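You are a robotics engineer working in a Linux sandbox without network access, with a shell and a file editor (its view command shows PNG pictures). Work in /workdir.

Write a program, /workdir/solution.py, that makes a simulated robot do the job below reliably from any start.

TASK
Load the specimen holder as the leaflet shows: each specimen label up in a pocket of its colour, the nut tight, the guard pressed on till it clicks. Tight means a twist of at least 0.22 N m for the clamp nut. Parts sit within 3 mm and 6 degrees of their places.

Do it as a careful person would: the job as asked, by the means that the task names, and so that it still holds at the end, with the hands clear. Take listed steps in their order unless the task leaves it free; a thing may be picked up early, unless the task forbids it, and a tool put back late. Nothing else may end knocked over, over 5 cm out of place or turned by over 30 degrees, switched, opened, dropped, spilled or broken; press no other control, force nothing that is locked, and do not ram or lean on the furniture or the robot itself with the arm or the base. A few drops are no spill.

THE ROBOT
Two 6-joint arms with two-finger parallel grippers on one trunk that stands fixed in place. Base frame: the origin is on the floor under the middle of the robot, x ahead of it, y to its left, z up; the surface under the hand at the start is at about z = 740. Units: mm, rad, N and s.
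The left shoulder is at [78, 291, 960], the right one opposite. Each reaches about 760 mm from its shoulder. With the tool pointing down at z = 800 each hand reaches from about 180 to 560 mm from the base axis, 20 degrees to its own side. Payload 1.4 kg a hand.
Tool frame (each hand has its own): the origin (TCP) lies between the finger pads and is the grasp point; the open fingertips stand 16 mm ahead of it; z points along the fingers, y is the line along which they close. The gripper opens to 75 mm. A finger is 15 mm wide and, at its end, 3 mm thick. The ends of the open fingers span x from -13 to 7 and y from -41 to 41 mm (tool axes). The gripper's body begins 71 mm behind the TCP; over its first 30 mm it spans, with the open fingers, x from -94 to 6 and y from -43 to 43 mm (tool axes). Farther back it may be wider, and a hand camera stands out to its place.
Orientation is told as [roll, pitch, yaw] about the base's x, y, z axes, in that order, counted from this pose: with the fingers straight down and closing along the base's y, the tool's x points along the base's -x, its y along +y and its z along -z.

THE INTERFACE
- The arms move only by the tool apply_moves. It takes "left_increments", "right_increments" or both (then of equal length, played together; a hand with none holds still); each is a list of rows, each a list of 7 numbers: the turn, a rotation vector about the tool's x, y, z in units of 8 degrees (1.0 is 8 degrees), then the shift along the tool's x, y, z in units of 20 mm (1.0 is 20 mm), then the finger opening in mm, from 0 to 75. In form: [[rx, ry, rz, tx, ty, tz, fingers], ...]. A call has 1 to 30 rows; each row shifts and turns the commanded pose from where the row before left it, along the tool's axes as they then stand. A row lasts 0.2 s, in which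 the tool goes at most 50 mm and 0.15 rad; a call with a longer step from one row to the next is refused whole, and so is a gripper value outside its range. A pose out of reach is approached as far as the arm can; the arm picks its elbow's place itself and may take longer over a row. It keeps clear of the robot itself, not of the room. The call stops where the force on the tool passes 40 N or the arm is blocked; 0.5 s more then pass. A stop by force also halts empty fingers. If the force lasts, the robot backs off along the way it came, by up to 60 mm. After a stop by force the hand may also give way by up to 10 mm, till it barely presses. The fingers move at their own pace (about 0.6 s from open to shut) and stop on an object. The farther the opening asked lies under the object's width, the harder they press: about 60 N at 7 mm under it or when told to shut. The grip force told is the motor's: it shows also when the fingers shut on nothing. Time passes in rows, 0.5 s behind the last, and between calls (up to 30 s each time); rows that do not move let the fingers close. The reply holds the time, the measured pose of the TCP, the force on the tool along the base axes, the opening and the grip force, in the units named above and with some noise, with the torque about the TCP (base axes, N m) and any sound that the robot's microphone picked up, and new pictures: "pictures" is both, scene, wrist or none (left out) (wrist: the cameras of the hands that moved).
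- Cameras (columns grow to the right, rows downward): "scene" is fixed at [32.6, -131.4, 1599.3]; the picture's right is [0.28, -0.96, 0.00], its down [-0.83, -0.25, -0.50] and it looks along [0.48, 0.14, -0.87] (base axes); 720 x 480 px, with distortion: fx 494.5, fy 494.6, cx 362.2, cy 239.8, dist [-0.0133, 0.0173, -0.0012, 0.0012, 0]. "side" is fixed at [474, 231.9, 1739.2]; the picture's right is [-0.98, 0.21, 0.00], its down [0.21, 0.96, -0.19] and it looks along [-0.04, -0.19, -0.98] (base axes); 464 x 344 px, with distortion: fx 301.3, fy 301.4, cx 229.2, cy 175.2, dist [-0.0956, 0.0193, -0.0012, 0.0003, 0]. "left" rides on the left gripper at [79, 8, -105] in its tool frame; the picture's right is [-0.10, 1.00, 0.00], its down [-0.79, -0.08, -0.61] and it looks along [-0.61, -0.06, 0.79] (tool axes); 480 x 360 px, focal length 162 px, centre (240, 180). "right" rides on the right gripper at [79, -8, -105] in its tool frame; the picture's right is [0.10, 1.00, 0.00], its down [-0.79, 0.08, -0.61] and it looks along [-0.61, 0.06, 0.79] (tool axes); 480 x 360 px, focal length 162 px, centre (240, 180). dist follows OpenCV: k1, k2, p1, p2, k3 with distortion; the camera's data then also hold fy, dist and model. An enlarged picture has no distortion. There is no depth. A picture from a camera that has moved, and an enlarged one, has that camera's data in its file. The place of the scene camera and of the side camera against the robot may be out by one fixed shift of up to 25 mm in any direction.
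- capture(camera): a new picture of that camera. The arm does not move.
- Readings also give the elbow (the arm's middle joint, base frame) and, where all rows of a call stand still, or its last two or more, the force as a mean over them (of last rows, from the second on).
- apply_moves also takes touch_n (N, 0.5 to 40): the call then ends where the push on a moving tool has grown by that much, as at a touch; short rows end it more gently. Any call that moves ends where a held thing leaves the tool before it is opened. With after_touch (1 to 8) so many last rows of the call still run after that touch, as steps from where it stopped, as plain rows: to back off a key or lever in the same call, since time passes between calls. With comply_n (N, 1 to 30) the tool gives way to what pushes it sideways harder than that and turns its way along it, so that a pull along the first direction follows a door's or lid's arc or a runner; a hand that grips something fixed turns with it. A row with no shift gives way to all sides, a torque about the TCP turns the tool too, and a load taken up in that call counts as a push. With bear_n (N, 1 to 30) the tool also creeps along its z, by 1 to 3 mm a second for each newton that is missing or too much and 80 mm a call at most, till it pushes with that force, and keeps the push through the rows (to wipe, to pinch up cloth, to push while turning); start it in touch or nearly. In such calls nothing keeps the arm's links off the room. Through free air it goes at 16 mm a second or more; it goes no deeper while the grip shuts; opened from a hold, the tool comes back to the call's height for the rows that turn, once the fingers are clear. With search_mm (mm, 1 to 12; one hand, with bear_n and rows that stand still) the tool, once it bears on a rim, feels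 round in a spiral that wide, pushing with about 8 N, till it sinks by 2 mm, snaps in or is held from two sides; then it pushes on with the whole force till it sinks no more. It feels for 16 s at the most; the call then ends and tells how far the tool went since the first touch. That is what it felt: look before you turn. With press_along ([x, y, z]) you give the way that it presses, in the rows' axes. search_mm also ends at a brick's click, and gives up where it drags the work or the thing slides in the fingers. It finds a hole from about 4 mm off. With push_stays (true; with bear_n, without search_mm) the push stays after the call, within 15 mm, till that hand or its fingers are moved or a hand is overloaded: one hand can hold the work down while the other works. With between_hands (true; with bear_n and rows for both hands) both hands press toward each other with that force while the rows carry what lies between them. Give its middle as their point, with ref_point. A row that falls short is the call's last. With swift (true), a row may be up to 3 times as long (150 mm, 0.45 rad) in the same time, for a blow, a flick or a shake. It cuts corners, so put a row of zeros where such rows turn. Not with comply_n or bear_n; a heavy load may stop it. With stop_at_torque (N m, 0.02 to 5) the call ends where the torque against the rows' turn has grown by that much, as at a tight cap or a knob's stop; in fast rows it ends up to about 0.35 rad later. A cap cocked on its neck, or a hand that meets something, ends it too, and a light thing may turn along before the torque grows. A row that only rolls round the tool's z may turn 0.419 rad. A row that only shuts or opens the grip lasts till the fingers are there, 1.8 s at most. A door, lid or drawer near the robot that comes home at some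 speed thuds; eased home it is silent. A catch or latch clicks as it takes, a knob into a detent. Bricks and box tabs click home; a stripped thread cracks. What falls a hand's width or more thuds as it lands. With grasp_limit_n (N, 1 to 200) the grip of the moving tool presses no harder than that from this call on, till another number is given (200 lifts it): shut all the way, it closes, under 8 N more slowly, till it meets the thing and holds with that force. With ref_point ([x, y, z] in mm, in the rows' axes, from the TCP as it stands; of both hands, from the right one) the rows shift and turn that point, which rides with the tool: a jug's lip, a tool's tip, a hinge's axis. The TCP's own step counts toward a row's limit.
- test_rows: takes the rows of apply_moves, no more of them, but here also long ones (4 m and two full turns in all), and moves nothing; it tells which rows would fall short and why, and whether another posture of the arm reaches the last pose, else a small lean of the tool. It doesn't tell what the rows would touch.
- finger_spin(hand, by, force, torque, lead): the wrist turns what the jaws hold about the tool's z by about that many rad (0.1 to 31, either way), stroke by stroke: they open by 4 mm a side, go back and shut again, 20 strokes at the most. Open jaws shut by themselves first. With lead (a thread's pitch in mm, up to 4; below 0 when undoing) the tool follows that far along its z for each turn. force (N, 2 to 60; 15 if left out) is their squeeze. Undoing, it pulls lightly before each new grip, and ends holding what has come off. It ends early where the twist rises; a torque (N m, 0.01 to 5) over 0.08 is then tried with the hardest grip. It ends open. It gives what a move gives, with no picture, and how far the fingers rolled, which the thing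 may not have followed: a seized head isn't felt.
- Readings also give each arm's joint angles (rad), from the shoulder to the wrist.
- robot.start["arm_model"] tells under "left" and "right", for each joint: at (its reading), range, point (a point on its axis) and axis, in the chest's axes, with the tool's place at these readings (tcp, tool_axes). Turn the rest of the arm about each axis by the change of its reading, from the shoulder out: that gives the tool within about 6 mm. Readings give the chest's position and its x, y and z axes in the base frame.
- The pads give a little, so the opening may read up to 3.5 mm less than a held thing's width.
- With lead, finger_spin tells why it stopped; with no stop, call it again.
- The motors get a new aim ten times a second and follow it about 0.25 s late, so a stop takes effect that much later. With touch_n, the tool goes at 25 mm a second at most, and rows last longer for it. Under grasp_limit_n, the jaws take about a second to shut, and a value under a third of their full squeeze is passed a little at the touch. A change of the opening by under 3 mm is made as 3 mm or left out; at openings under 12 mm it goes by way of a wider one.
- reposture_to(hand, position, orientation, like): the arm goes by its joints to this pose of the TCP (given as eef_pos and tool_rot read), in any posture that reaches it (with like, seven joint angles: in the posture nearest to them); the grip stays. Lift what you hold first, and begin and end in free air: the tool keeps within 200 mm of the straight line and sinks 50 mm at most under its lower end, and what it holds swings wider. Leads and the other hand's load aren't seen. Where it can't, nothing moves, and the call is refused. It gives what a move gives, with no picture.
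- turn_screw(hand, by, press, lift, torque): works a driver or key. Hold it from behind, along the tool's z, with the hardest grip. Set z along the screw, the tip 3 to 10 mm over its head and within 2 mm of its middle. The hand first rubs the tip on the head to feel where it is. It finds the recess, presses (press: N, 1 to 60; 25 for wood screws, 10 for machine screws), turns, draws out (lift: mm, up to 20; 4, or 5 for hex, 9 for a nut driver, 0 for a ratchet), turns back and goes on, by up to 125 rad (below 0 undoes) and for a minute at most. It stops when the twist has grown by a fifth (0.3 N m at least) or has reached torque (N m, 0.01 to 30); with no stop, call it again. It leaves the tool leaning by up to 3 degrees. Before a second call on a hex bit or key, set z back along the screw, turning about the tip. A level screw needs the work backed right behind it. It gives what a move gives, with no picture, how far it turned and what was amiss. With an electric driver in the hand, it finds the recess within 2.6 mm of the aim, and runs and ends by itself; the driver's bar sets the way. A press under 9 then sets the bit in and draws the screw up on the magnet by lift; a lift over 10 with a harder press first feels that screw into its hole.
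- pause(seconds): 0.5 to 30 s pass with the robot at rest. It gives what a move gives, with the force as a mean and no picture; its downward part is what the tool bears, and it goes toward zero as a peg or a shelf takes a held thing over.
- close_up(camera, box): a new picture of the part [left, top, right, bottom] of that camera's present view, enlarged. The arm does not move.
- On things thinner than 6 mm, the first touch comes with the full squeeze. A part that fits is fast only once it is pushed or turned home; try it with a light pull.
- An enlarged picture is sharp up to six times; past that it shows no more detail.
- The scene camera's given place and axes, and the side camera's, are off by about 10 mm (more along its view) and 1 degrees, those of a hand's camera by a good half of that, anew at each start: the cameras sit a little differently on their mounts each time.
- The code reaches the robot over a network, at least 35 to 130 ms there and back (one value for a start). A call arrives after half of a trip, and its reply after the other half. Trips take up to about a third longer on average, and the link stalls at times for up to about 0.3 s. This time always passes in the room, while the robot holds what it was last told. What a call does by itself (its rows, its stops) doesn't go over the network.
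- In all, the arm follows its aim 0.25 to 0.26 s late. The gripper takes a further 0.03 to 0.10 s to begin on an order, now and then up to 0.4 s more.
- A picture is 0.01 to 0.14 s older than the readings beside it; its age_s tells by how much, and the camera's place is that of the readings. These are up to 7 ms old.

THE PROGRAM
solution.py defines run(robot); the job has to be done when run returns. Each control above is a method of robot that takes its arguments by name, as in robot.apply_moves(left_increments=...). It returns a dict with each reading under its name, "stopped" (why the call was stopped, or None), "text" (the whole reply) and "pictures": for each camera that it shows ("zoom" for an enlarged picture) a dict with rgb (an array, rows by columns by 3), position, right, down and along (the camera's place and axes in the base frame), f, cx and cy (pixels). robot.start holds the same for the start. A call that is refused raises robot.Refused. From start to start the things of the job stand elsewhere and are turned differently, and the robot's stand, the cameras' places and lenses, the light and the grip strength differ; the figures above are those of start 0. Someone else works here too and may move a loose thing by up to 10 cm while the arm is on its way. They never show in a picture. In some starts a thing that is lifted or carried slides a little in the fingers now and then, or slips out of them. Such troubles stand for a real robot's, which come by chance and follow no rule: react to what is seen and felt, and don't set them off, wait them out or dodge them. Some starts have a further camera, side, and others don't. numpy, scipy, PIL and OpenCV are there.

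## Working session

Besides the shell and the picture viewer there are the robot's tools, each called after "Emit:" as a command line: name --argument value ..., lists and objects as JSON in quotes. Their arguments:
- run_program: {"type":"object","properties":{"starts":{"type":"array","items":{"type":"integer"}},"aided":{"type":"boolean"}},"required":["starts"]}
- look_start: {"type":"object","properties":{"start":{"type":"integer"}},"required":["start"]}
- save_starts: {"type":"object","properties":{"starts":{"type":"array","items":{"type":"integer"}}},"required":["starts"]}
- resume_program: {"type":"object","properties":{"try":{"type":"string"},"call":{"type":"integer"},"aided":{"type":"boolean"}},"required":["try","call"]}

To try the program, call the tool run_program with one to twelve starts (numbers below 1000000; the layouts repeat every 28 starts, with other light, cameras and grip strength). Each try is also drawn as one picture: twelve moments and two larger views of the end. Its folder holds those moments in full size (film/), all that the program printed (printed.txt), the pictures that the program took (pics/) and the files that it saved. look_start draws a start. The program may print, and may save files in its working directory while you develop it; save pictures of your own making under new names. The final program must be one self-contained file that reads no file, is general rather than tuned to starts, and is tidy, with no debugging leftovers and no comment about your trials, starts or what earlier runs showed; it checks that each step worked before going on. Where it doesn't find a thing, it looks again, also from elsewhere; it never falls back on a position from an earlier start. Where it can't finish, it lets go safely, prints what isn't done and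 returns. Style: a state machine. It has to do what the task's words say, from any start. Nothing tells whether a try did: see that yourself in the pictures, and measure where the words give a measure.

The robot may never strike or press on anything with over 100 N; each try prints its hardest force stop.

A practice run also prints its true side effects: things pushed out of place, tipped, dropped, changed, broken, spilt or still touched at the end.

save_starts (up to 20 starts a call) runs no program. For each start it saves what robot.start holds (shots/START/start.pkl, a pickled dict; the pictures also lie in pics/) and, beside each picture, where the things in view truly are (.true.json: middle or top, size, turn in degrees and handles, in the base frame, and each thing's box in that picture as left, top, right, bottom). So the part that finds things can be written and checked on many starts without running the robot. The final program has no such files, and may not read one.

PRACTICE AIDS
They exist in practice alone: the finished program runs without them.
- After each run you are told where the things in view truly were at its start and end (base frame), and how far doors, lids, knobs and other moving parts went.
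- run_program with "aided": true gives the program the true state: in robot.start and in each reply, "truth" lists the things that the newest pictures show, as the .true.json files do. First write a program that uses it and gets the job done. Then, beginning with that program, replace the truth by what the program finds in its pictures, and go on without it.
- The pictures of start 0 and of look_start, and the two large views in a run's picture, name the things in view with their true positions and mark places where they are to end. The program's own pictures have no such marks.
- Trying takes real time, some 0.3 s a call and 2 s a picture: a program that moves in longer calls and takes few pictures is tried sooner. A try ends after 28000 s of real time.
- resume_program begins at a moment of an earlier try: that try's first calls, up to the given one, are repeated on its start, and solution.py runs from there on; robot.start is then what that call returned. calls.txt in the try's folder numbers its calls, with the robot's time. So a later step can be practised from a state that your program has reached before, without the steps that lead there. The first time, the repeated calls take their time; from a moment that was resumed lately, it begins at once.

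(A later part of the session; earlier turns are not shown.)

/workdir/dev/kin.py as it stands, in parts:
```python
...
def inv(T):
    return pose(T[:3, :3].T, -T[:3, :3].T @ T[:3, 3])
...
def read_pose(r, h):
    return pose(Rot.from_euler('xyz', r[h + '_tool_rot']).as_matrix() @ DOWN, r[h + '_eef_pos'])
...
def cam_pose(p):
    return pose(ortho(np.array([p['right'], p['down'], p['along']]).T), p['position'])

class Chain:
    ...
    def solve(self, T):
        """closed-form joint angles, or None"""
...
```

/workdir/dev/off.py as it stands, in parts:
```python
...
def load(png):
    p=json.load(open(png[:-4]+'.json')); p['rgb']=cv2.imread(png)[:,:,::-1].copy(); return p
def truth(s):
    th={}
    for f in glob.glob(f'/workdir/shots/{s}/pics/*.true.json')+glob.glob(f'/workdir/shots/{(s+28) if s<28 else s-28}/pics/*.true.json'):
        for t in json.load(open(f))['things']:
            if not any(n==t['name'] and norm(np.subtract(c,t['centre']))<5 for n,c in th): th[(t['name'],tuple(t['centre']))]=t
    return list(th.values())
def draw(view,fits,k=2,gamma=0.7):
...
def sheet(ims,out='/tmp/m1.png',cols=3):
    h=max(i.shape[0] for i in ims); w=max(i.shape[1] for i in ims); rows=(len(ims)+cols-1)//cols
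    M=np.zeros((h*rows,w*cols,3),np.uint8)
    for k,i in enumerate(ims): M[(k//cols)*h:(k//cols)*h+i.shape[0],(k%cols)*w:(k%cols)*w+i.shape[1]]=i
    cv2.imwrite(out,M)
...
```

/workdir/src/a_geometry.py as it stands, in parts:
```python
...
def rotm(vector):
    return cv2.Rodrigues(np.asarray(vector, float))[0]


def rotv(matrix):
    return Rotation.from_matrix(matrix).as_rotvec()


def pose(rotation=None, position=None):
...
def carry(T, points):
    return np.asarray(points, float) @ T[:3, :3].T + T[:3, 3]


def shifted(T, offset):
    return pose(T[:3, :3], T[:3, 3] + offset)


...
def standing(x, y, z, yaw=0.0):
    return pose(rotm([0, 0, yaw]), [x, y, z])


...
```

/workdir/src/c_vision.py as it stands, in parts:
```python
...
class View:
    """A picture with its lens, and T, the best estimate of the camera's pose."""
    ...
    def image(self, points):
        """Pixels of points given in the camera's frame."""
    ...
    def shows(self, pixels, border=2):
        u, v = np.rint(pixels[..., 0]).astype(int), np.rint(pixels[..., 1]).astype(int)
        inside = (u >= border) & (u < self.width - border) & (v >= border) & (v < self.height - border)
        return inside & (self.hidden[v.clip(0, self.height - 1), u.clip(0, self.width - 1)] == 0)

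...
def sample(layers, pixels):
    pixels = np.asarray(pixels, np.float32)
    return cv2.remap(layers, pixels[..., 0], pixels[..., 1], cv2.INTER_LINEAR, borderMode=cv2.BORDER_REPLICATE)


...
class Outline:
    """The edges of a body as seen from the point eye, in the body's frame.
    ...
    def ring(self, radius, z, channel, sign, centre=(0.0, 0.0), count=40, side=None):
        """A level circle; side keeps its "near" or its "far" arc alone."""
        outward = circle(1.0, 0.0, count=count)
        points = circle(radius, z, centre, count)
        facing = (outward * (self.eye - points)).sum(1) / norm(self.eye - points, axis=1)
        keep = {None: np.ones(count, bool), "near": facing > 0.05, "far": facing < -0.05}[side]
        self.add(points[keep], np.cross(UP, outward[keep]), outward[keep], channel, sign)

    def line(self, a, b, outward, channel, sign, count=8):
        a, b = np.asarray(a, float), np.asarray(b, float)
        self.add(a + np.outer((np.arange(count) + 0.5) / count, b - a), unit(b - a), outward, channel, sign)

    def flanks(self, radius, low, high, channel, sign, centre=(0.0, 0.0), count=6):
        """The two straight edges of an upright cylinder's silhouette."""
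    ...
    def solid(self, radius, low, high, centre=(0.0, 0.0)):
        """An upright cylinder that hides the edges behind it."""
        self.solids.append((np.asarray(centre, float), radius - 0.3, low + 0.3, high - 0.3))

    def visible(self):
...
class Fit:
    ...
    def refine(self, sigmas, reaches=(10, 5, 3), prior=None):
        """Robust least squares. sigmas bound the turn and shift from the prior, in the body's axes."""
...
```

```bash
cd /workdir; cat dev/kin.py dev/devarm.py dev/off.py dev/watch.py
```

```text
import numpy as np, pickle, time
import cv2
from scipy.spatial.transform import Rotation as Rot

DOWN = np.diag([-1.0, 1.0, -1.0])
JOINTS = [0, 1, 3, 4, 5, 6]

def rotm(v):
    return cv2.Rodrigues(np.asarray(v, float))[0]
def rotv(R):
    return Rot.from_matrix(R).as_rotvec()
def pose(R=None, p=None):
    T = np.eye(4)
    if R is not None: T[:3, :3] = R
    if p is not None: T[:3, 3] = p
    return T
def inv(T):
    return pose(T[:3, :3].T, -T[:3, :3].T @ T[:3, 3])
def ortho(R):
    u, _, vt = np.linalg.svd(R)
    return u @ vt
def read_pose(r, h):
    return pose(Rot.from_euler('xyz', r[h + '_tool_rot']).as_matrix() @ DOWN, r[h + '_eef_pos'])
def read_q(r, h):
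    return np.array(r[h + '_joint angles'], float)[JOINTS]
def cam_pose(p):
    return pose(ortho(np.array([p['right'], p['down'], p['along']]).T), p['position'])

class Chain:
    def __init__(self, start, h):
        m = start['arm_model'][h]
        C = pose(ortho(np.array(start['chest axes']).T), start['chest position'])
        self.q0 = np.array(m['at'])[JOINTS]
        self.lim = np.array(m['range'])[JOINTS]
        self.pt = np.array(m['point'])[JOINTS] @ C[:3, :3].T + C[:3, 3]
        ax = np.array(m['axis'])[JOINTS] @ C[:3, :3].T
        self.ax = ax / np.linalg.norm(ax, axis=1)[:, None]
        self.T0 = C @ pose(ortho(np.array(m['tool_axes']).T), m['tcp'])
    def fk(self, q, full=False):
        R, p = np.eye(3), np.zeros(3)
        ax, pt = np.zeros((6, 3)), np.zeros((6, 3))
        for i in range(6):
            ax[i], pt[i] = R @ self.ax[i], R @ self.pt[i] + p
            R = R @ rotm(self.ax[i] * (q[i] - self.q0[i]))
            p = pt[i] - R @ self.pt[i]
        T = pose(R, p) @ self.T0
        if not full: return T
        J = np.vstack([np.cross(ax, T[:3, 3] - pt).T, ax.T])
        return T, J, pt
    def solve(self, T):
        """closed-form joint angles, or None"""
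        if not hasattr(self,'w'):
            a5,a6=self.ax[4],self.ax[5]
            t=np.linalg.lstsq(np.c_[a5,-a6],self.pt[5]-self.pt[4],rcond=None)[0]
            W=self.pt[4]+t[0]*a5
            self.w=self.T0[:3,:3].T@(W-self.T0[:3,3])
            r=np.cross(self.ax[1],[0,0,1.]); self.az0=np.arctan2(r[1],r[0])
            flat=lambda p: complex((p-self.pt[0])@r,p[2])
            self.links=[flat(self.pt[1]),flat(self.pt[2])-flat(self.pt[1]),flat(self.pt[3])-flat(self.pt[2]),flat(W)-flat(self.pt[3])]
            self.a50=complex(a5@r,a5[2])*np.sign(np.cross(self.T0[:3,2],self.ax[1])@a5)
        R=T[:3,:3]; W=T[:3,3]+R@self.w; d=W-self.pt[0]
        az=np.arctan2(d[1],d[0]); r=np.array([np.cos(az),np.sin(az),0]); n=np.array([-r[1],r[0],0])
        a5=np.cross(R[:,2],n); a5/=np.linalg.norm(a5)
        th=np.angle(complex(a5@r,a5[2])/self.a50)
        s,u,f,w=self.links
        D=complex(d@r,W[2])-w*np.exp(1j*th)-s
        c=(abs(D)**2+abs(u)**2-abs(f)**2)/(2*abs(D)*abs(u))
        if abs(c)>=1: return None
        U=np.exp(1j*(np.angle(D)+np.arccos(c)))*abs(u); F=D-U
        t2,t3=np.angle(U/u),np.angle(F/f)
        dq=np.array([wrap(az-self.az0)*self.ax[0][2],-t2,t2-t3,t3-th,0,0])
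        A=rotm(self.ax[0]*dq[0])@rotm(self.ax[1]*-th)
        B=A.T@R@self.T0[:3,:3].T
        dq[4]=turn(self.ax[4],self.ax[5],B@self.ax[5])
        B=rotm(self.ax[4]*dq[4]).T@B
        dq[5]=turn(self.ax[5],self.ax[4],B@self.ax[4])
        q=self.q0+dq; q[5]=wrap(q[5])
        return q
    def ok(self,q,m=0.03):
        return q is not None and (q>self.lim[:,0]+m).all() and (q<self.lim[:,1]-m).all() and q[2]>0.42

def wrap(a): return (a+np.pi)%(2*np.pi)-np.pi
def turn(ax,a,b):
    return np.arctan2(ax@np.cross(a,b),a@b-(a@ax)*(b@ax))

def rows_between(A, poses, grip):
    rows = []
    for B in poses:
        D = inv(A) @ B
        rows.append([float(x) for x in np.r_[rotv(D[:3, :3]) / np.radians(8), D[:3, 3] / 20.0, grip]])
        A = B
    return rows

np.set_printoptions(precision=1, suppress=True, linewidth=220)
class Dev:
    def __init__(s, robot):
        s.robot=robot; s.ch={h:Chain(robot.start,h) for h in ('left','right')}
        s.qc={h:s.ch[h].q0.copy() for h in s.ch}; s.g={h:75 for h in s.ch}; s.r=robot.start; s.log=[]; s.pics=[]
    def T(s,h): return s.ch[h].fk(s.qc[h])
    def goq(s,h,q,n=None,still=2,**kw):
        c=s.ch[h]; q=np.array(q,float)
        if n is None:
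            P=[c.fk(s.qc[h]+(q-s.qc[h])*k/10) for k in range(11)]
            L=sum(np.linalg.norm((inv(a)@b)[:3,3]) for a,b in zip(P,P[1:])); A=sum(np.linalg.norm(rotv((inv(a)@b)[:3,:3])) for a,b in zip(P,P[1:]))
            n=max(1,int(np.ceil(max(L/30,np.abs(q-s.qc[h]).max()/0.1,A/0.1))))
        P=[c.fk(s.qc[h]+(q-s.qc[h])*(k+1)/n) for k in range(n)]
        rows=rows_between(c.fk(s.qc[h]),P+[P[-1]]*still,s.g[h]); s.qc[h]=q.copy()
        for i in range(0,len(rows),30):
            s.r=r=s.robot.apply_moves(**{h+'_increments':rows[i:i+30]},**kw)
            s.note(h,r)
            if r['stopped']: s.qc[h]=c.solve(read_pose(r,h)); break
        return r
    def note(s,h,r):
        s.r=r
        s.log.append((h,s.qc[h].copy(),{k:v for k,v in r.items() if k!='pictures'}))
        ex=[l for l in r['text'].split('\n') if not l.startswith(('left_','right_','t:','chest','left joints','right joints','truth'))]
        if ex: print('   !',ex)
    def go(s,h,T,**kw):
        q=s.ch[h].solve(T)
        if not s.ch[h].ok(q): print('unreachable',q); return None
        return s.goq(h,q,**kw)
    def grip(s,h,g,**kw):
        s.g[h]=g; return s.goq(h,s.qc[h],n=1,still=3,**kw)
    def show(s,tag,h):
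        r=s.r
        print(tag,r['t'],'pos',np.array(r[h+'_eef_pos']),'cmd',s.T(h)[:3,3],'qe',np.round((s.qc[h]-read_q(r,h))*1000).astype(int),'F',np.array(r.get(h+'_mean force',r[h+'_ft_force'])),r[h+'_wrist_torque'],r[h+'_opening'],r[h+'_grip_force'],r['stopped'])
    def pic(s,cam,box=None,tag=''):
        r=s.robot.capture(camera=cam) if box is None else s.robot.close_up(camera=cam,box=[int(b) for b in box])
        p=list(r['pictures'].values())[0]
        s.pics.append(dict(p,cam=cam,tag=tag,box=box,state={k:v for k,v in s.r.items() if k!='pictures'},truth=r.get('truth'),qc={h:s.qc[h].copy() for h in s.qc}))
        return p
    def zoom_at(s,cam,X,half,tag=''):
        if cam in ('left','right'):
            M=inv(read_pose(s.robot.start,cam))@cam_pose(s.robot.start['pictures'][cam]); C=read_pose(s.r,cam)@M
        else: C=cam_pose(s.robot.start['pictures'][cam])
        p=s.robot.start['pictures'][cam]; H,W=p['rgb'].shape[:2]
        x=inv(C)@np.r_[X,1]; u=p['f']*x[0]/x[2]+p['cx']; v=p['f']*x[1]/x[2]+p['cy']
        b=min(max(p['f']*half/x[2],H/12),H/2); a=b*W/H
        u=np.clip(u,a,W-a); v=np.clip(v,b,H-b)
        return s.pic(cam,[u-a,v-b,u+a,v+b],tag)
    def save(s):
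        pickle.dump(dict(start=s.robot.start,log=s.log,pics=s.pics),open('log.pkl','wb'))
def toolT(p,az,tilt,roll=0):
    return pose(rotm([0,0,az])@rotm([0,-tilt,0])@DOWN@rotm([0,0,roll]),p)
def truth_of(r,name):
    return [np.array(t['centre']) for t in r['truth'] if t['name']==name]
def view_pose(d,h,X,dist,elev,az_off=0,lift=15):
    """tool pose whose camera looks at X from dist, elev above the horizon, X lift degrees over the optical axis"""
    b=d.ch[h].pt[0]; az=np.arctan2(X[1]-b[1],X[0]-b[0])+np.radians(az_off)
    e=np.radians(elev); v=np.array([np.cos(az)*np.cos(e),np.sin(az)*np.cos(e),-np.sin(e)])
    T=toolT([0,0,0],az,np.radians(90-elev-37.6+lift))
    T[:3,3]=np.array(X)-dist*v-T[:3,:3]@[79,0,-105]
    return T
def resync(d,h):
    T=read_pose(d.r,h); q=read_q(d.r,h)
    e=Rot.from_matrix(T[:3,:3]@DOWN).as_euler('xyz')
    r=d.robot.reposture_to(hand=h,position=T[:3,3].tolist(),orientation=e.tolist(),like=list(d.r[h+'_joint angles']))
    d.qc[h]=d.ch[h].solve(T); d.note(h,r)
import sys, json, glob, pickle, os
for _f in sorted(glob.glob('/workdir/src/*.py')):
    exec(compile(open(_f).read(), _f, 'exec'))
np.set_printoptions(precision=2, suppress=True, linewidth=200)
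def load(png):
    p=json.load(open(png[:-4]+'.json')); p['rgb']=cv2.imread(png)[:,:,::-1].copy(); return p
def truth(s):
    th={}
    for f in glob.glob(f'/workdir/shots/{s}/pics/*.true.json')+glob.glob(f'/workdir/shots/{(s+28) if s<28 else s-28}/pics/*.true.json'):
        for t in json.load(open(f))['things']:
            if not any(n==t['name'] and norm(np.subtract(c,t['centre']))<5 for n,c in th): th[(t['name'],tuple(t['centre']))]=t
    return list(th.values())
def draw(view,fits,k=2,gamma=0.7):
    im=(255*(view.rgb[:,:,::-1]/255.)**gamma).astype(np.uint8); im=np.ascontiguousarray(im)
    im[view.hidden>0]=(im[view.hidden>0]*0.75+np.array([60,0,0])).astype(np.uint8)
    im=cv2.resize(im,None,fx=k,fy=k,interpolation=cv2.INTER_CUBIC)
    for f in fits:
        if not hasattr(f,'rows'): continue
        uv=view.image(carry(f.T,f.rows[:,:3]))
        for p,ok in zip(uv,f.found):
            cv2.circle(im,tuple(np.rint(((p+0.5)*k-0.5)*8).astype(int)),int(4+3*k),(255,255,0) if ok else (255,0,255),-1,cv2.LINE_AA,3)
    return im
def sheet(ims,out='/tmp/m1.png',cols=3):
    h=max(i.shape[0] for i in ims); w=max(i.shape[1] for i in ims); rows=(len(ims)+cols-1)//cols
    M=np.zeros((h*rows,w*cols,3),np.uint8)
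    for k,i in enumerate(ims): M[(k//cols)*h:(k//cols)*h+i.shape[0],(k%cols)*w:(k%cols)*w+i.shape[1]]=i
    cv2.imwrite(out,M)
def free_fit(items, make, p0, names, rounds=4, reach=6):
    """items: list of (view,T); make(p)->shape. fits shared params and poses"""
    p=np.array(p0,float); Ts=[T for _,T in items]
    for rnd in range(rounds):
        data=[]
        for (v,_),T in zip(items,Ts):
            f=Fit(v,make(p),T); o=Outline(inv(T)[:3,3]); make(p)(o); allr=np.vstack(o.rows)
            rows,px,n=f.lay_out(); idx=np.array([np.argmin(np.abs(allr-r).sum(1)) for r in rows]); sh=v.shows(px)
            pl,st=f.candidates(rows,px,n,max(2,reach/(1+rnd))); b=np.argmax(st/(1+(pl/3)**2),1); pl=pl[np.arange(len(b)),b]; st=st[np.arange(len(b)),b]
            k=sh&(st>0); data.append((idx[k],(px+pl[:,None]*n)[k],n[k],o.eye,len(allr)))
        def res(x):
            out=[]
            for i,((v,_),T,(idx,e,n,eye,L)) in enumerate(zip(items,Ts,data)):
                d=x[len(p)+6*i:][:6]; o=Outline(eye); make(x[:len(p)])(o); allr=np.vstack(o.rows)
                if len(allr)!=L: return np.full(sum(len(q[0])+6 for q in data)+len(p),10.)
                out+= [((v.image(carry(T@pose(rotm(d[:3]),d[3:]),allr[idx,:3]))-e)*n).sum(1), d*[1,1,1,.01,.01,.01]]
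            return np.concatenate(out+[(x[:len(p)]-p0)*0.05])
        s=least_squares(res,np.r_[p,np.zeros(6*len(items))],loss='cauchy',f_scale=0.6,x_scale='jac',max_nfev=30); p=s.x[:len(p)]
        Ts=[T@pose(rotm(d[:3]),d[3:]) for T,d in zip(Ts,s.x[len(p):].reshape(-1,6))]
    print(', '.join(f'{n}={x:.2f}' for n,x in zip(names.split(),p)),'med res',np.median(np.abs(s.fun)).round(2))
    return p,Ts
import threading as _th, ctypes as _ct
class Watchdog(BaseException):
    pass
def _watchdog(limit):
    main=_th.current_thread().ident
    t=_th.Timer(limit,lambda: _ct.pythonapi.PyThreadState_SetAsyncExc(_ct.c_ulong(main),_ct.py_object(Watchdog))); t.daemon=True; t.start()
    return t
```

View /workdir/start0/pics/000_scene.png

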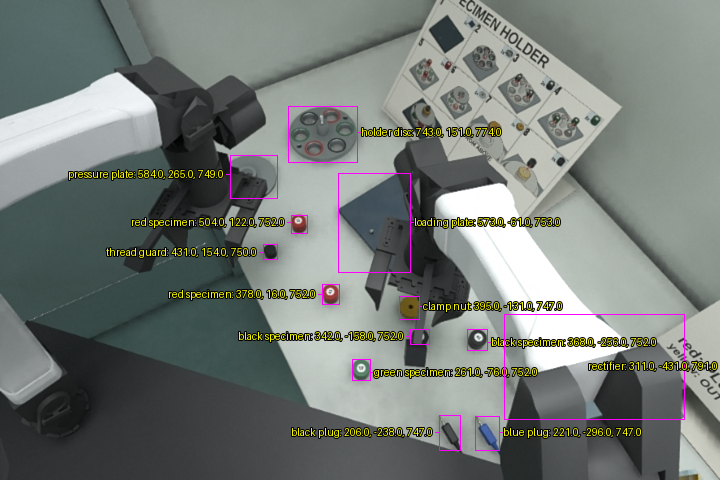

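```bash
cd /workdir; cat solution.py | tail -45; ls runs/008_start0 | head; ls runs/008_start0/pics | head -8; cat runs/008_start0/pics/010*.json; cat shots/0/pics/000_scene.true.json | head -c 1500
```

```text
def toolT(p,az,tilt,roll=0):
    return pose(rotm([0,0,az])@rotm([0,-tilt,0])@DOWN@rotm([0,0,roll]),p)
def truth_of(r,name):
    return [np.array(t['centre']) for t in r['truth'] if t['name']==name]
def view_pose(d,h,X,dist,elev,az_off=0,lift=15):
    """tool pose whose camera looks at X from dist, elev above the horizon, X lift degrees over the optical axis"""
    b=d.ch[h].pt[0]; az=np.arctan2(X[1]-b[1],X[0]-b[0])+np.radians(az_off)
    e=np.radians(elev); v=np.array([np.cos(az)*np.cos(e),np.sin(az)*np.cos(e),-np.sin(e)])
    T=toolT([0,0,0],az,np.radians(90-elev-37.6+lift))
    T[:3,3]=np.array(X)-dist*v-T[:3,:3]@[79,0,-105]
    return T
def resync(d,h):
    T=read_pose(d.r,h); q=read_q(d.r,h)
    e=Rot.from_matrix(T[:3,:3]@DOWN).as_euler('xyz')
    r=d.robot.reposture_to(hand=h,position=T[:3,3].tolist(),orientation=e.tolist(),like=list(d.r[h+'_joint angles']))
    d.qc[h]=d.ch[h].solve(T); d.note(h,r)
def run(robot):
    d=Dev(robot); rad=np.radians; S=robot.start
    rng=np.random.default_rng(1)
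    try:
        for h in ('left','right'): resync(d,h)
        park={'left':toolT([250,520,960],0.8,0),'right':toolT([250,-480,960],-0.7,0)}
        for h,o in (('left','right'),('right','left')):
            d.go(o,park[o]); d.grip(h,0)
            n=0
            while n<32:
                b=d.ch[h].pt[0]
                p=np.array([rng.uniform(330,640),rng.uniform(-50,250) if h=='left' else rng.uniform(-250,50),rng.uniform(850,930)])
                az=np.arctan2(p[1]-b[1],p[0]-b[0])
                T=toolT(p,az+rng.uniform(-.6,.6),rad(rng.uniform(-15,45)),rng.uniform(-1.5,1.5)*(n%2))
                q=d.ch[h].solve(T)
                if not d.ch[h].ok(q,0.08) or (T@[79,0,-105,1])[2]<870: continue
                if min(d.ch[h].fk(d.qc[h]+(q-d.qc[h])*k/10)[2,3] for k in range(11))<835: continue
                d.goq(h,q,still=3); d.pic(h,tag='cal'); n+=1
                if n%4==0:
                    d.goq(h,q+rng.choice([-1,1],6)*[.03,.04,.04,.05,.05,.05],still=3); d.pic(h,tag='cal')
            d.grip(h,75); d.go(h,park[h])
        # the left camera looks at the right hand
        for roll in (0,rad(90)):
            d.go('right',toolT([350,-60,900],0,0,roll))
            d.go('left',toolT([350,130,950],rad(-90),rad(40),0))
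            for g in (75,30):
                d.grip('right',g); d.pic('left',tag='hand'); d.pic('left',[140,80,340,230],tag='hand')
    finally:
        d.save()
pics
printed.txt
solution.py
000_left.json
000_left.png
000_right.json
000_right.png
000_scene.json
000_scene.png
000_side.json
000_side.png
{"position": [530.6, 184.6, 955.3], "right": [0.9014, 0.4154, 0.1226], "down": [0.0564, -0.3931, 0.9177], "along": [0.4294, -0.8203, -0.3778], "f": 161.5, "cx": 240.0, "cy": 180.0, "age_s": 0.028}{"time_s": 0.0, "things": [{"name": "loading plate", "centre": [573.0, -61.0, 753.0], "size": [170.0, 170.0, 26.0], "yaw": -127.0, "tilt": 0, "foot_top_z": [740.0, 766.0], "box": [338, 173, 410, 272]}, {"name": "holder disc", "centre": [743.0, 151.0, 774.0], "size": [150.0, 150.0, 68.0], "yaw": -124.0, "tilt": 0, "foot_top_z": [740.0, 808.0], "box": [288, 106, 357, 162]}, {"name": "black specimen", "centre": [368.0, -256.0, 752.0], "size": [30.0, 30.0, 24.0], "yaw": -120.0, "tilt": 0, "foot_top_z": [740.0, 764.0], "box": [467, 329, 487, 350]}, {"name": "green specimen", "centre": [529.0, -286.0, 752.0], "size": [30.0, 30.0, 24.0], "yaw": 58.0, "tilt": 0, "foot_top_z": [740.0, 764.0]}, {"name": "red specimen", "centre": [504.0, 122.0, 752.0], "size": [30.0, 30.0, 24.0], "yaw": 43.0, "tilt": 0, "foot_top_z": [740.0, 764.0], "box": [291, 215, 307, 233]}, {"name": "black specimen", "centre": [342.0, -158.0, 752.0], "size": [30.0, 30.0, 24.0], "yaw": 136.0, "tilt": 0, "foot_top_z": [740.0, 764.0], "box": [410, 329, 429, 344]}, {"name": "green specimen", "centre": [261.0, -76.0, 752.0], "size": [30.0, 30.0, 24.0], "yaw": 118.0, "tilt": 0, "foot_top_z": [740.0, 764.0], "box": [352, 359, 370, 380]}, {"name": "red specimen", "centre": [378.0, 16.0, 752.0], "size": [30.0, 30.0, 24.0], "yaw":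 -1.0, "tilt": 0, "foot_top_z": [740.0, 764.0], "box": [322, 284, 339, 304]}, {"name": "pressure plate", "centre": [584.0, 265.0, 749.0], "size": [120.0, 114.0, 19.0], "yaw": 107.0, "tilt": 0, "foot
```

```bash
cd /workdir; cat tools/mont.py; ls runs/008_start0/pics/*.png | wc -l; ls runs/008_start7/pics/*.png | wc -l; python tools/mont.py /tmp/m1.png 4 0.75 $(ls runs/008_start0/pics/*.png | sed -n '5~6p' | head -12); tail -c 600 runs/008_start0/printed.txt
```

```text
import cv2, numpy as np, sys
def mont(files, out, cols=2, scale=1.0):
    ims=[cv2.imread(f) for f in files]
    ims=[cv2.resize(i,None,fx=scale,fy=scale,interpolation=cv2.INTER_AREA if scale<1 else cv2.INTER_CUBIC) for i in ims]
    h=max(i.shape[0] for i in ims); w=max(i.shape[1] for i in ims)
    rows=(len(ims)+cols-1)//cols
    M=np.zeros((h*rows,w*cols,3),np.uint8)
    for k,i in enumerate(ims):
        cv2.putText(i,files[k][-32:],(4,14),0,0.45,(0,255,255),1)
        M[(k//cols)*h:(k//cols)*h+i.shape[0],(k%cols)*w:(k%cols)*w+i.shape[1]]=i
    cv2.imwrite(out,M)
if __name__=='__main__':
    mont(sys.argv[4:],sys.argv[1],int(sys.argv[2]),float(sys.argv[3]))
79
79
```

View /tmp/m1.png

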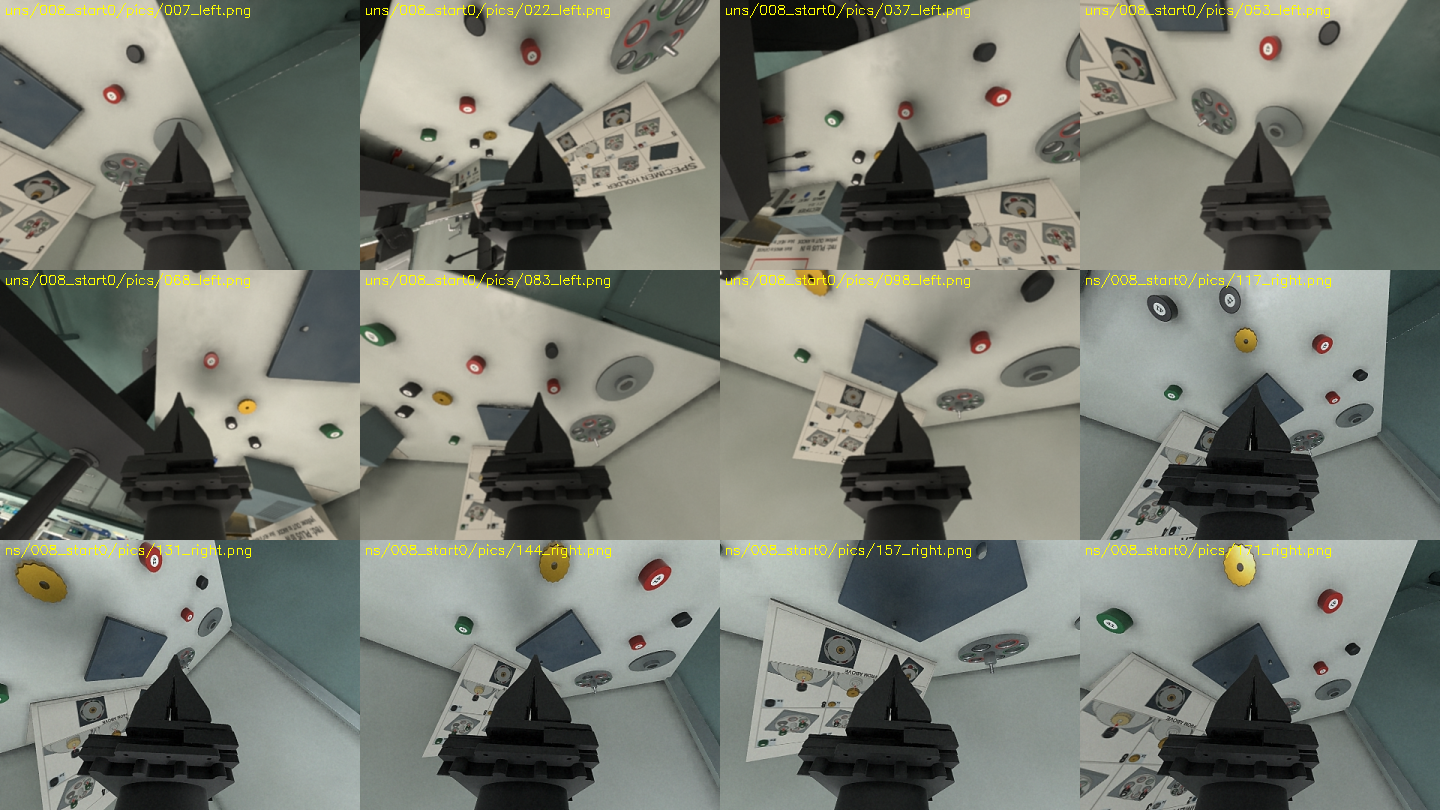

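```bash
cd /workdir; cp dev/watch.py solution.py; echo "def run(robot): pass" >> solution.py; ls runs/007_start0/pics/*.png | xargs -n1 basename | tr '\n' ' '; python tools/mont.py /tmp/m1.png 3 1 runs/007_start0/pics/{046,049,032,035,072,062}*.png
```

```text
000_left.png 000_right.png 000_scene.png 000_side.png 004_right.png 005_zoom.png 007_right.png 008_zoom.png 011_right.png 012_zoom.png 014_right.png 015_zoom.png 017_right.png 018_zoom.png 022_zoom.png 023_zoom.png 026_zoom.png 027_zoom.png 031_right.png 032_zoom.png 034_right.png 035_zoom.png 038_right.png 039_zoom.png 041_right.png 042_zoom.png 045_right.png 046_zoom.png 048_right.png 049_zoom.png 053_left.png 054_zoom.png 057_left.png 058_zoom.png 061_left.png 062_zoom.png 064_left.png 065_zoom.png 068_left.png 069_zoom.png 071_left.png 072_zoom.png 075_zoom.png 076_zoom.png 077_zoom.png 078_zoom.png 079_zoom.png 080_zoom.png 081_zoom.png 082_zoom.png 083_zoom.png 084_zoom.png 085_zoom.png 086_zoom.png 
```

View /tmp/m1.png

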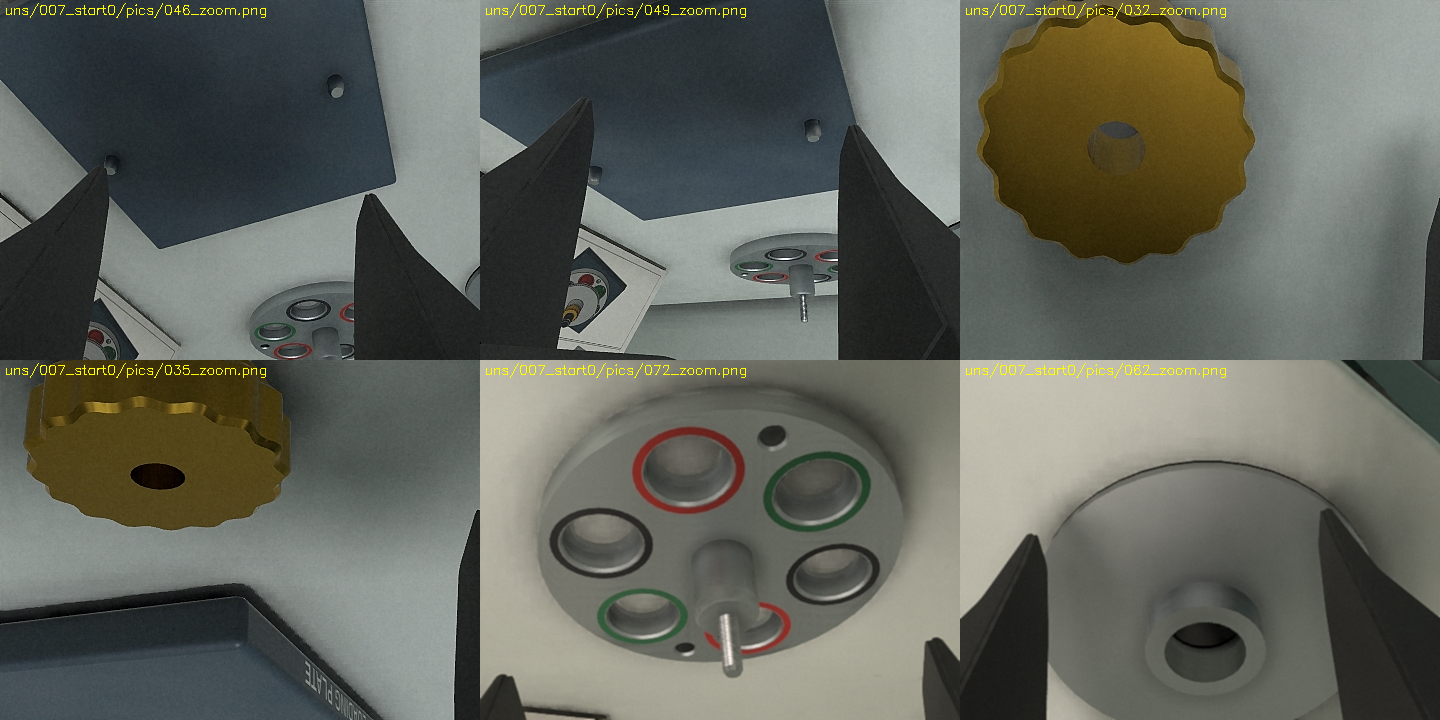

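```bash
cd /workdir; cat > /tmp/t1.py <<'EOF'
exec(open('/workdir/dev/off.py').read())
P='/workdir/runs/007_start0/pics/'
tr={t['name']:t for t in truth(0)}
def plate(p):
    def shape(o):
        half,h,rp,top,px=p
        for k in range(4):
            R=rotm([0,0,k*np.pi/2]); out=R[:,0]
            near=(o.eye-half*out)@out>0
            if near: o.line(R@[half,-78,0],R@[half,78,0],out,LUM,1,14)
            else: o.line(R@[half,-78,h],R@[half,78,h],out,LUM,1,14)
        for s in(-1,1):
            o.ring(rp-0.5,top,LUM,0,(0,s*px),12)
            o.flanks(rp,h,top-1,LUM,0,(0,s*px),4)
    return shape
t=tr['loading plate']; print(t)
items=[];ims=[]
for n in ('045_right','046_zoom','048_right','049_zoom'):
    v=View(load(P+n+'.png'))
    cv2.imwrite('/tmp/'+n+'.png',cv2.resize((255*(v.rgb[:,:,::-1]/255)**0.6).astype(np.uint8),None,fx=1.5,fy=1.5))
    print(n,v.f,v.centre)
EOF
timeout 100 python /tmp/t1.py; python - <<'EOF'
import cv2,numpy as np
P='/workdir/runs/007_start0/pics/'
a=cv2.imread(P+'046_zoom.png')[55:115,305:365]; b=cv2.imread(P+'049_zoom.png')[100:160,302:362]; c=cv2.imread(P+'046_zoom.png')[135:195,80:140]
m=np.hstack([cv2.resize((255*(x/255)**0.6).astype(np.uint8),None,fx=7,fy=7,interpolation=cv2.INTER_CUBIC) for x in (a,b,c)])
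d=cv2.imread('/workdir/runs/002_start0/pics/009_zoom.png'); e=cv2.imread(P+'048_right.png')
n=np.zeros((max(d.shape[0],360),1260,3),np.uint8); n[:d.shape[0],:d.shape[1]]=d; n[:360,-480:]=e
cv2.imwrite('/tmp/m1.png',np.vstack([m,n]))
EOF
```

```text
{'name': 'loading plate', 'centre': [573.0, -61.0, 753.0], 'size': [170.0, 170.0, 26.0], 'yaw': -127.0, 'tilt': 0, 'foot_top_z': [740.0, 766.0], 'box': [155, 120, 221, 184]}
045_right [161.5 161.5] [239.5 179.5]
046_zoom [456. 456.] [253.6 257.1]
048_right [161.5 161.5] [239.5 179.5]
049_zoom [453.3 453.3] [257.7 187.9]
```

View /tmp/m1.png

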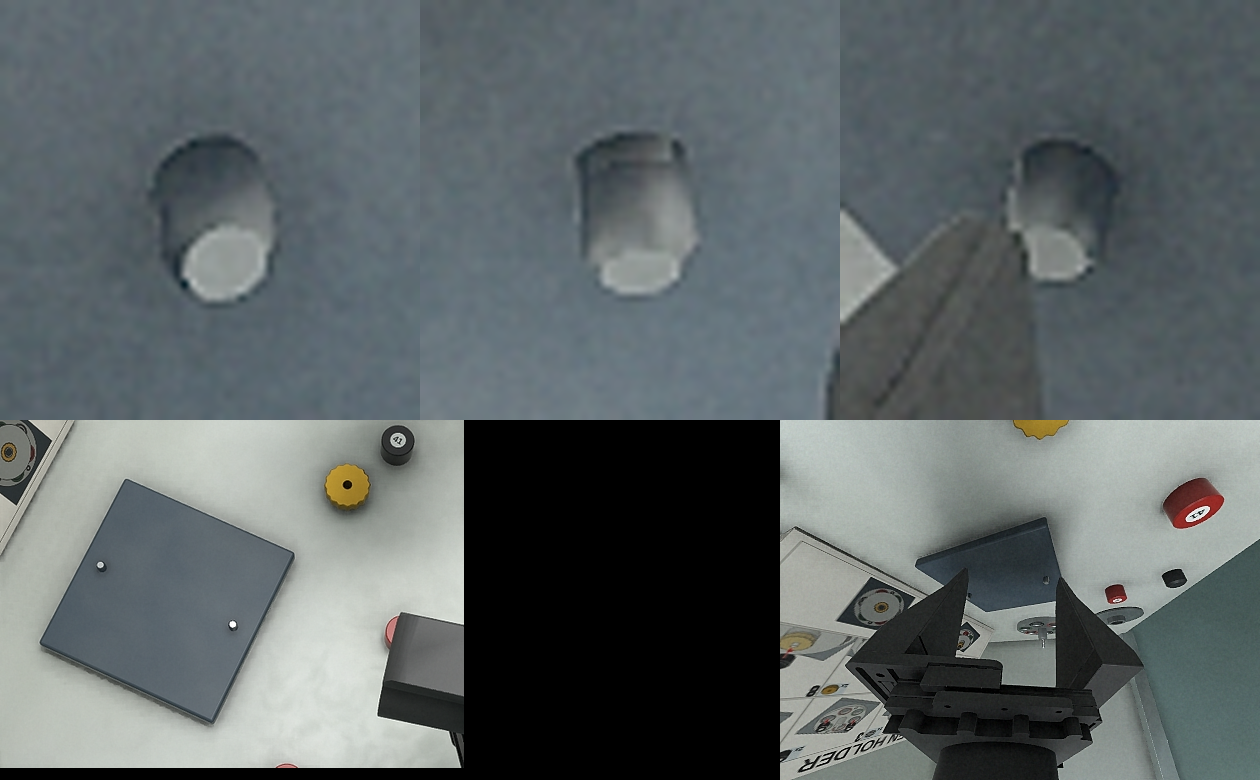

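```bash
cd /workdir; cat > src/d_parts.py <<'EOF'
# ----------------------------------------------------------------------------
# The parts. Each has its origin in the middle of its underside, z up; the plate's
# pins and the disc's holes lie on their x axes.
# ----------------------------------------------------------------------------

PLATE_HALF, PLATE_TOP, PIN_TOP, PIN_OFFSET = 85.0, 16.0, 26.0, 65.0
DISC_RADIUS, DISC_TOP, POST_TOP, STUD_TOP = 75.0, 12.0, 42.0, 68.0
POCKETS = [(colour, 50 * np.array([np.cos(rad(a)), np.sin(rad(a))]))
           for colour, a in (("black", 90), ("black", 270), ("green", 150), ("green", 330), ("red", 30), ("red", 210))]
TINT = {"black": (LUM, 1), "green": (GREEN, -1), "red": (RED, -1)}


def steep(outline, height):
    return outline.eye[2] - height > norm(outline.eye[:2])


def specimen_shape(colour):
    channel, sign = TINT[colour]

    def shape(o):
        o.ring(7.0, 24.0, LUM, -1, count=28)
        o.ring(*((15.0, 23.0) if steep(o, 24) else (14.0, 24.0)), channel, sign, side="far")
        o.ring(15.0, 1.0, channel, sign, side="near")
        o.flanks(15.0, 1.0, 23.0, channel, sign)
    return shape


def guard_shape(o):
    o.ring(*((12.0, 18.0) if steep(o, 21) else (9.0, 21.0)), LUM, 1, side="far")
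    o.ring(12.0, 0.0, LUM, 1, side="near")
    o.flanks(12.0, 0.0, 18.0, LUM, 1)


def nut_shape(o):
    a = np.arange(64) * 2 * np.pi / 64 + np.pi / 64
    radial = np.stack([np.cos(a), np.sin(a), 0 * a], 1)
    across = np.cross(UP, radial)
    radius, rise = 20.2 + 0.8 * np.cos(16 * a), -12.8 * np.sin(16 * a)
    tangent = across * radius[:, None] + radial * rise[:, None]
    points = radial * radius[:, None]
    facing = (radial * (o.eye - points)).sum(1) / norm(o.eye - points, axis=1)
    for keep, z in ((facing < -0.1, 13.2), (facing > 0.1, 0.8)):
        o.add(points[keep] + z * UP, tangent[keep] / 21, radial[keep], GOLD, -1)
    o.flanks(20.7, 1.0, 13.0, GOLD, -1, count=3)
    o.ring(4.3, 14.0, GOLD, 1, count=20)


def pressure_plate_shape(o):
    o.ring(60.0, 6.0, LUM, 0, count=60, side="far")
    o.ring(60.0, 0.0, LUM, 1, count=60, side="near")
    o.ring(20.0, 19.0, LUM, 0, count=30)
    o.ring(13.5, 19.0, LUM, 0, count=30)
    o.solid(20.0, 6.0, 19.0)


def post_shape(o):
    o.flanks(13.0, DISC_TOP + 4, POST_TOP - 2, LUM, 0)
    o.flanks(3.6, POST_TOP + 4, STUD_TOP - 2, LUM, 0)


def disc_shape(o):
    for colour, centre in POCKETS:
        channel, sign = TINT[colour]
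        o.ring(20.35, DISC_TOP, channel, sign, centre, 24)
        o.ring(17.0, DISC_TOP, channel, -sign, centre, 16)
    o.ring(DISC_RADIUS, DISC_TOP, LUM, 0, count=48, side="far")
    for way in (-1, 1):
        o.ring(5.3, DISC_TOP, LUM, 1, (way * PIN_OFFSET, 0), 8)
    o.solid(13.0, DISC_TOP, POST_TOP)
    o.solid(4.0, POST_TOP, STUD_TOP)


def plate_outline(o):
    for k in range(4):
        R = rotm([0, 0, k * np.pi / 2])
        z = 0.5 if (o.eye - PLATE_HALF * R[:, 0]) @ R[:, 0] > 0 else PLATE_TOP - 0.5
        o.line(R @ [PLATE_HALF, -80, z], R @ [PLATE_HALF, 80, z], R[:, 0], LUM, 1, 20)


def pins_shape(o):
    for way in (-1, 1):
        o.ring(3.0, PIN_TOP, LUM, -1, (way * PIN_OFFSET, 0), 14)


def plate_shape(o):
    plate_outline(o)
    pins_shape(o)


SHAPES = {"plate": plate_shape, "disc": disc_shape, "pressure plate": pressure_plate_shape, "nut": nut_shape,
          "guard": guard_shape, **{colour: specimen_shape(colour) for colour in TINT}}


EOF
cat > dev/an8.py <<'EOF'
exec(open('/workdir/dev/off.py').read())
import importlib.util
sys.path.insert(0,'/workdir/dev'); import kin
NAME={'loading plate':'plate','holder disc':'disc','black specimen':'black','green specimen':'green','red specimen':'red','pressure plate':'pressure plate','clamp nut':'nut','thread guard':'guard'}
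def parts_of(s):
    out=[]
    for t in truth(s):
        if t['name'] in NAME: out.append((NAME[t['name']],standing(*t['centre'][:2],740,rad(t['yaw']-90))))
    return out
def world_shape(parts,C):
    def shape(o):
        for k,T in parts:
            pc=carry(inv(C),T[:3,3])
            if pc[2]<0.45*norm(pc): continue
            q=Outline(carry(inv(T),o.eye)); SHAPES[k](q); r=q.visible()
            if k=='nut': r=r[::2]
            r[:,:3]=carry(T,r[:,:3]); r[:,3:6]=r[:,3:6]@T[:3,:3].T; r[:,6:9]=r[:,6:9]@T[:3,:3].T
            o.rows.append(r)
    return shape
def coarse(v,parts,C):
    maps=cv2.GaussianBlur(v.maps,(0,0),3)
    pts=[(k,carry(T,[0,0,12.])) for k,T in parts if k in('red','green','nut')]
    g=rad(np.arange(-10,10.1,0.8)); R=Rotation.from_rotvec(np.stack(np.meshgrid(g,g,g),-1).reshape(-1,3)).as_matrix()
    sc=np.zeros(len(R))
    for k,X in pts:
        pc=carry(inv(C),X)
        if pc[2]<30: continue
        px=v.image(R@pc); ch={'red':RED,'green':GREEN,'nut':GOLD}[k]
        m=maps[:,:,ch].copy()
        if k=='red': m=m-1.5*np.maximum(maps[:,:,GOLD]-0.6*m,0)
        sc+=np.tanh(sample(m,px[None])[0]/(0.4 if k!='green' else 0.15))*v.shows(px)
    for k,T in parts:
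        if k in('plate','black','guard'):
            for d in ([[0,0,12]] if k!='plate' else [[a,b,14] for a in(-70,70) for b in(-70,70)]):
                pc=carry(inv(C),carry(T,d))
                if pc[2]<30: continue
                px=v.image(R@pc); sc+=0.5*(0.75-sample(maps[:,:,LUM].copy(),px[None])[0]).clip(-0.2,0.4)*v.shows(px)
    return C@pose(R[np.argmax(sc)].T)
if __name__=='__main__':
  out={}
  for s in (0,7):
    S=pickle.load(open(f'/workdir/shots/{s}/start.pkl','rb')); parts=parts_of(s)
    for h in('left','right'):
        fs=sorted(glob.glob(f'/workdir/runs/008_start{s}/pics/*_{h}.png'))[1:]
        ch=kin.Chain(S,h); M=inv(kin.read_pose(S,h))@kin.cam_pose(S['pictures'][h])
        ims=np.array([cv2.imread(f).mean(2) for f in fs]); hid=cv2.dilate((np.percentile(ims,85,0)<65).astype(np.uint8),np.ones((7,7),np.uint8))
        views=[View(load(f)) for f in fs]
        for v in views: v.hidden=hid
        Cs=[coarse(v,parts,v.told) for v in views]
        d=np.median([rotv((inv(v.told)@C)[:3,:3]) for v,C in zip(views,Cs)],0)
        res=[];ims=[]
        for v,C,f in zip(views,Cs,fs):
            best=None
            for C0 in (C,v.told@pose(rotm(d))):
                O=C0[:3,3]; P=[(k,shifted(T,-O)) for k,T in parts]; C1=shifted(C0,-O)
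                fit=Fit(v,world_shape(P,C1),inv(C1)).refine([.08]*3+[12]*3,(14,10,7,5,3,2))
                if best is None or fit.support>best[0].support: best=(fit,O)
            fit,O=best; Ct=shifted(inv(fit.T),O)
            res.append(dict(f=f,told=v.told,true=Ct,q=ch.solve(v.told@inv(M)),support=fit.support,count=fit.count,info=fit.info,O=O))
            if len(ims)<3: ims.append(draw(v,[fit],1))
        out[s,h]=(res,M); print(s,h,np.degrees(d),np.array([r['support'] for r in res]))
        sheet(ims,f'/tmp/a_{s}_{h}.png')
  pickle.dump(out,open('/workdir/dev/an8.pkl','wb'))
  cv2.imwrite('/tmp/m1.png',np.vstack([cv2.imread(f'/tmp/a_{s}_{h}.png') for s,h in[(0,'left'),(0,'right'),(7,'left')]]))
EOF
time timeout 500 python dev/an8.py
```

```text
0 left [ 2.8  0.4 -1.2] [0.75 0.81 0.88 0.86 0.87 0.76 0.77 0.72 0.73 0.72 0.76 0.85 0.85 0.76 0.76 0.75 0.72 0.78 0.74 0.71 0.77 0.73 0.84 0.84 0.84 0.81 0.83 0.76 0.77 0.77 0.79 0.74 0.79 0.78 0.86 0.78 0.74 0.75 0.74
 0.76]
0 right [-5.2  2.8  1.2] [0.82 0.84 0.87 0.83 0.86 0.93 0.73 0.86 0.81 0.78 0.96 0.89 0.94 0.81 0.79 0.84 0.87 0.79 0.67 0.7  0.74 0.9  0.84 0.94 0.94 0.8  0.88 0.94 0.79 0.79 0.73 0.85 0.87 0.84 0.85]
7 left [1.2 0.8 1.6] [0.74 0.79 0.94 0.9  0.89 0.85 0.81 0.72 0.75 0.76 0.79 0.76 0.82 0.86 0.91 0.75 0.74 0.72 0.8  0.87 0.75 0.79 0.75 0.89 0.91 0.75 0.77 0.76 0.94 0.94 0.84 0.83 0.76 0.86 0.88 0.76 0.79 0.81 0.84
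 0.85]
7 right [ 1.2 -2.   1.2] [0.79 0.79 0.85 0.78 0.83 0.81 0.75 0.83 0.81 0.79 0.94 0.83 0.87 0.82 0.81 0.82 0.79 0.73 0.67 0.63 0.73 0.56 0.8  0.85 0.84 0.77 0.9  0.91 0.8  0.8  0.78 0.83 0.88 0.86 0.84]
real	0m31.952s
user	0m30.566s
sys	0m1.410s
```

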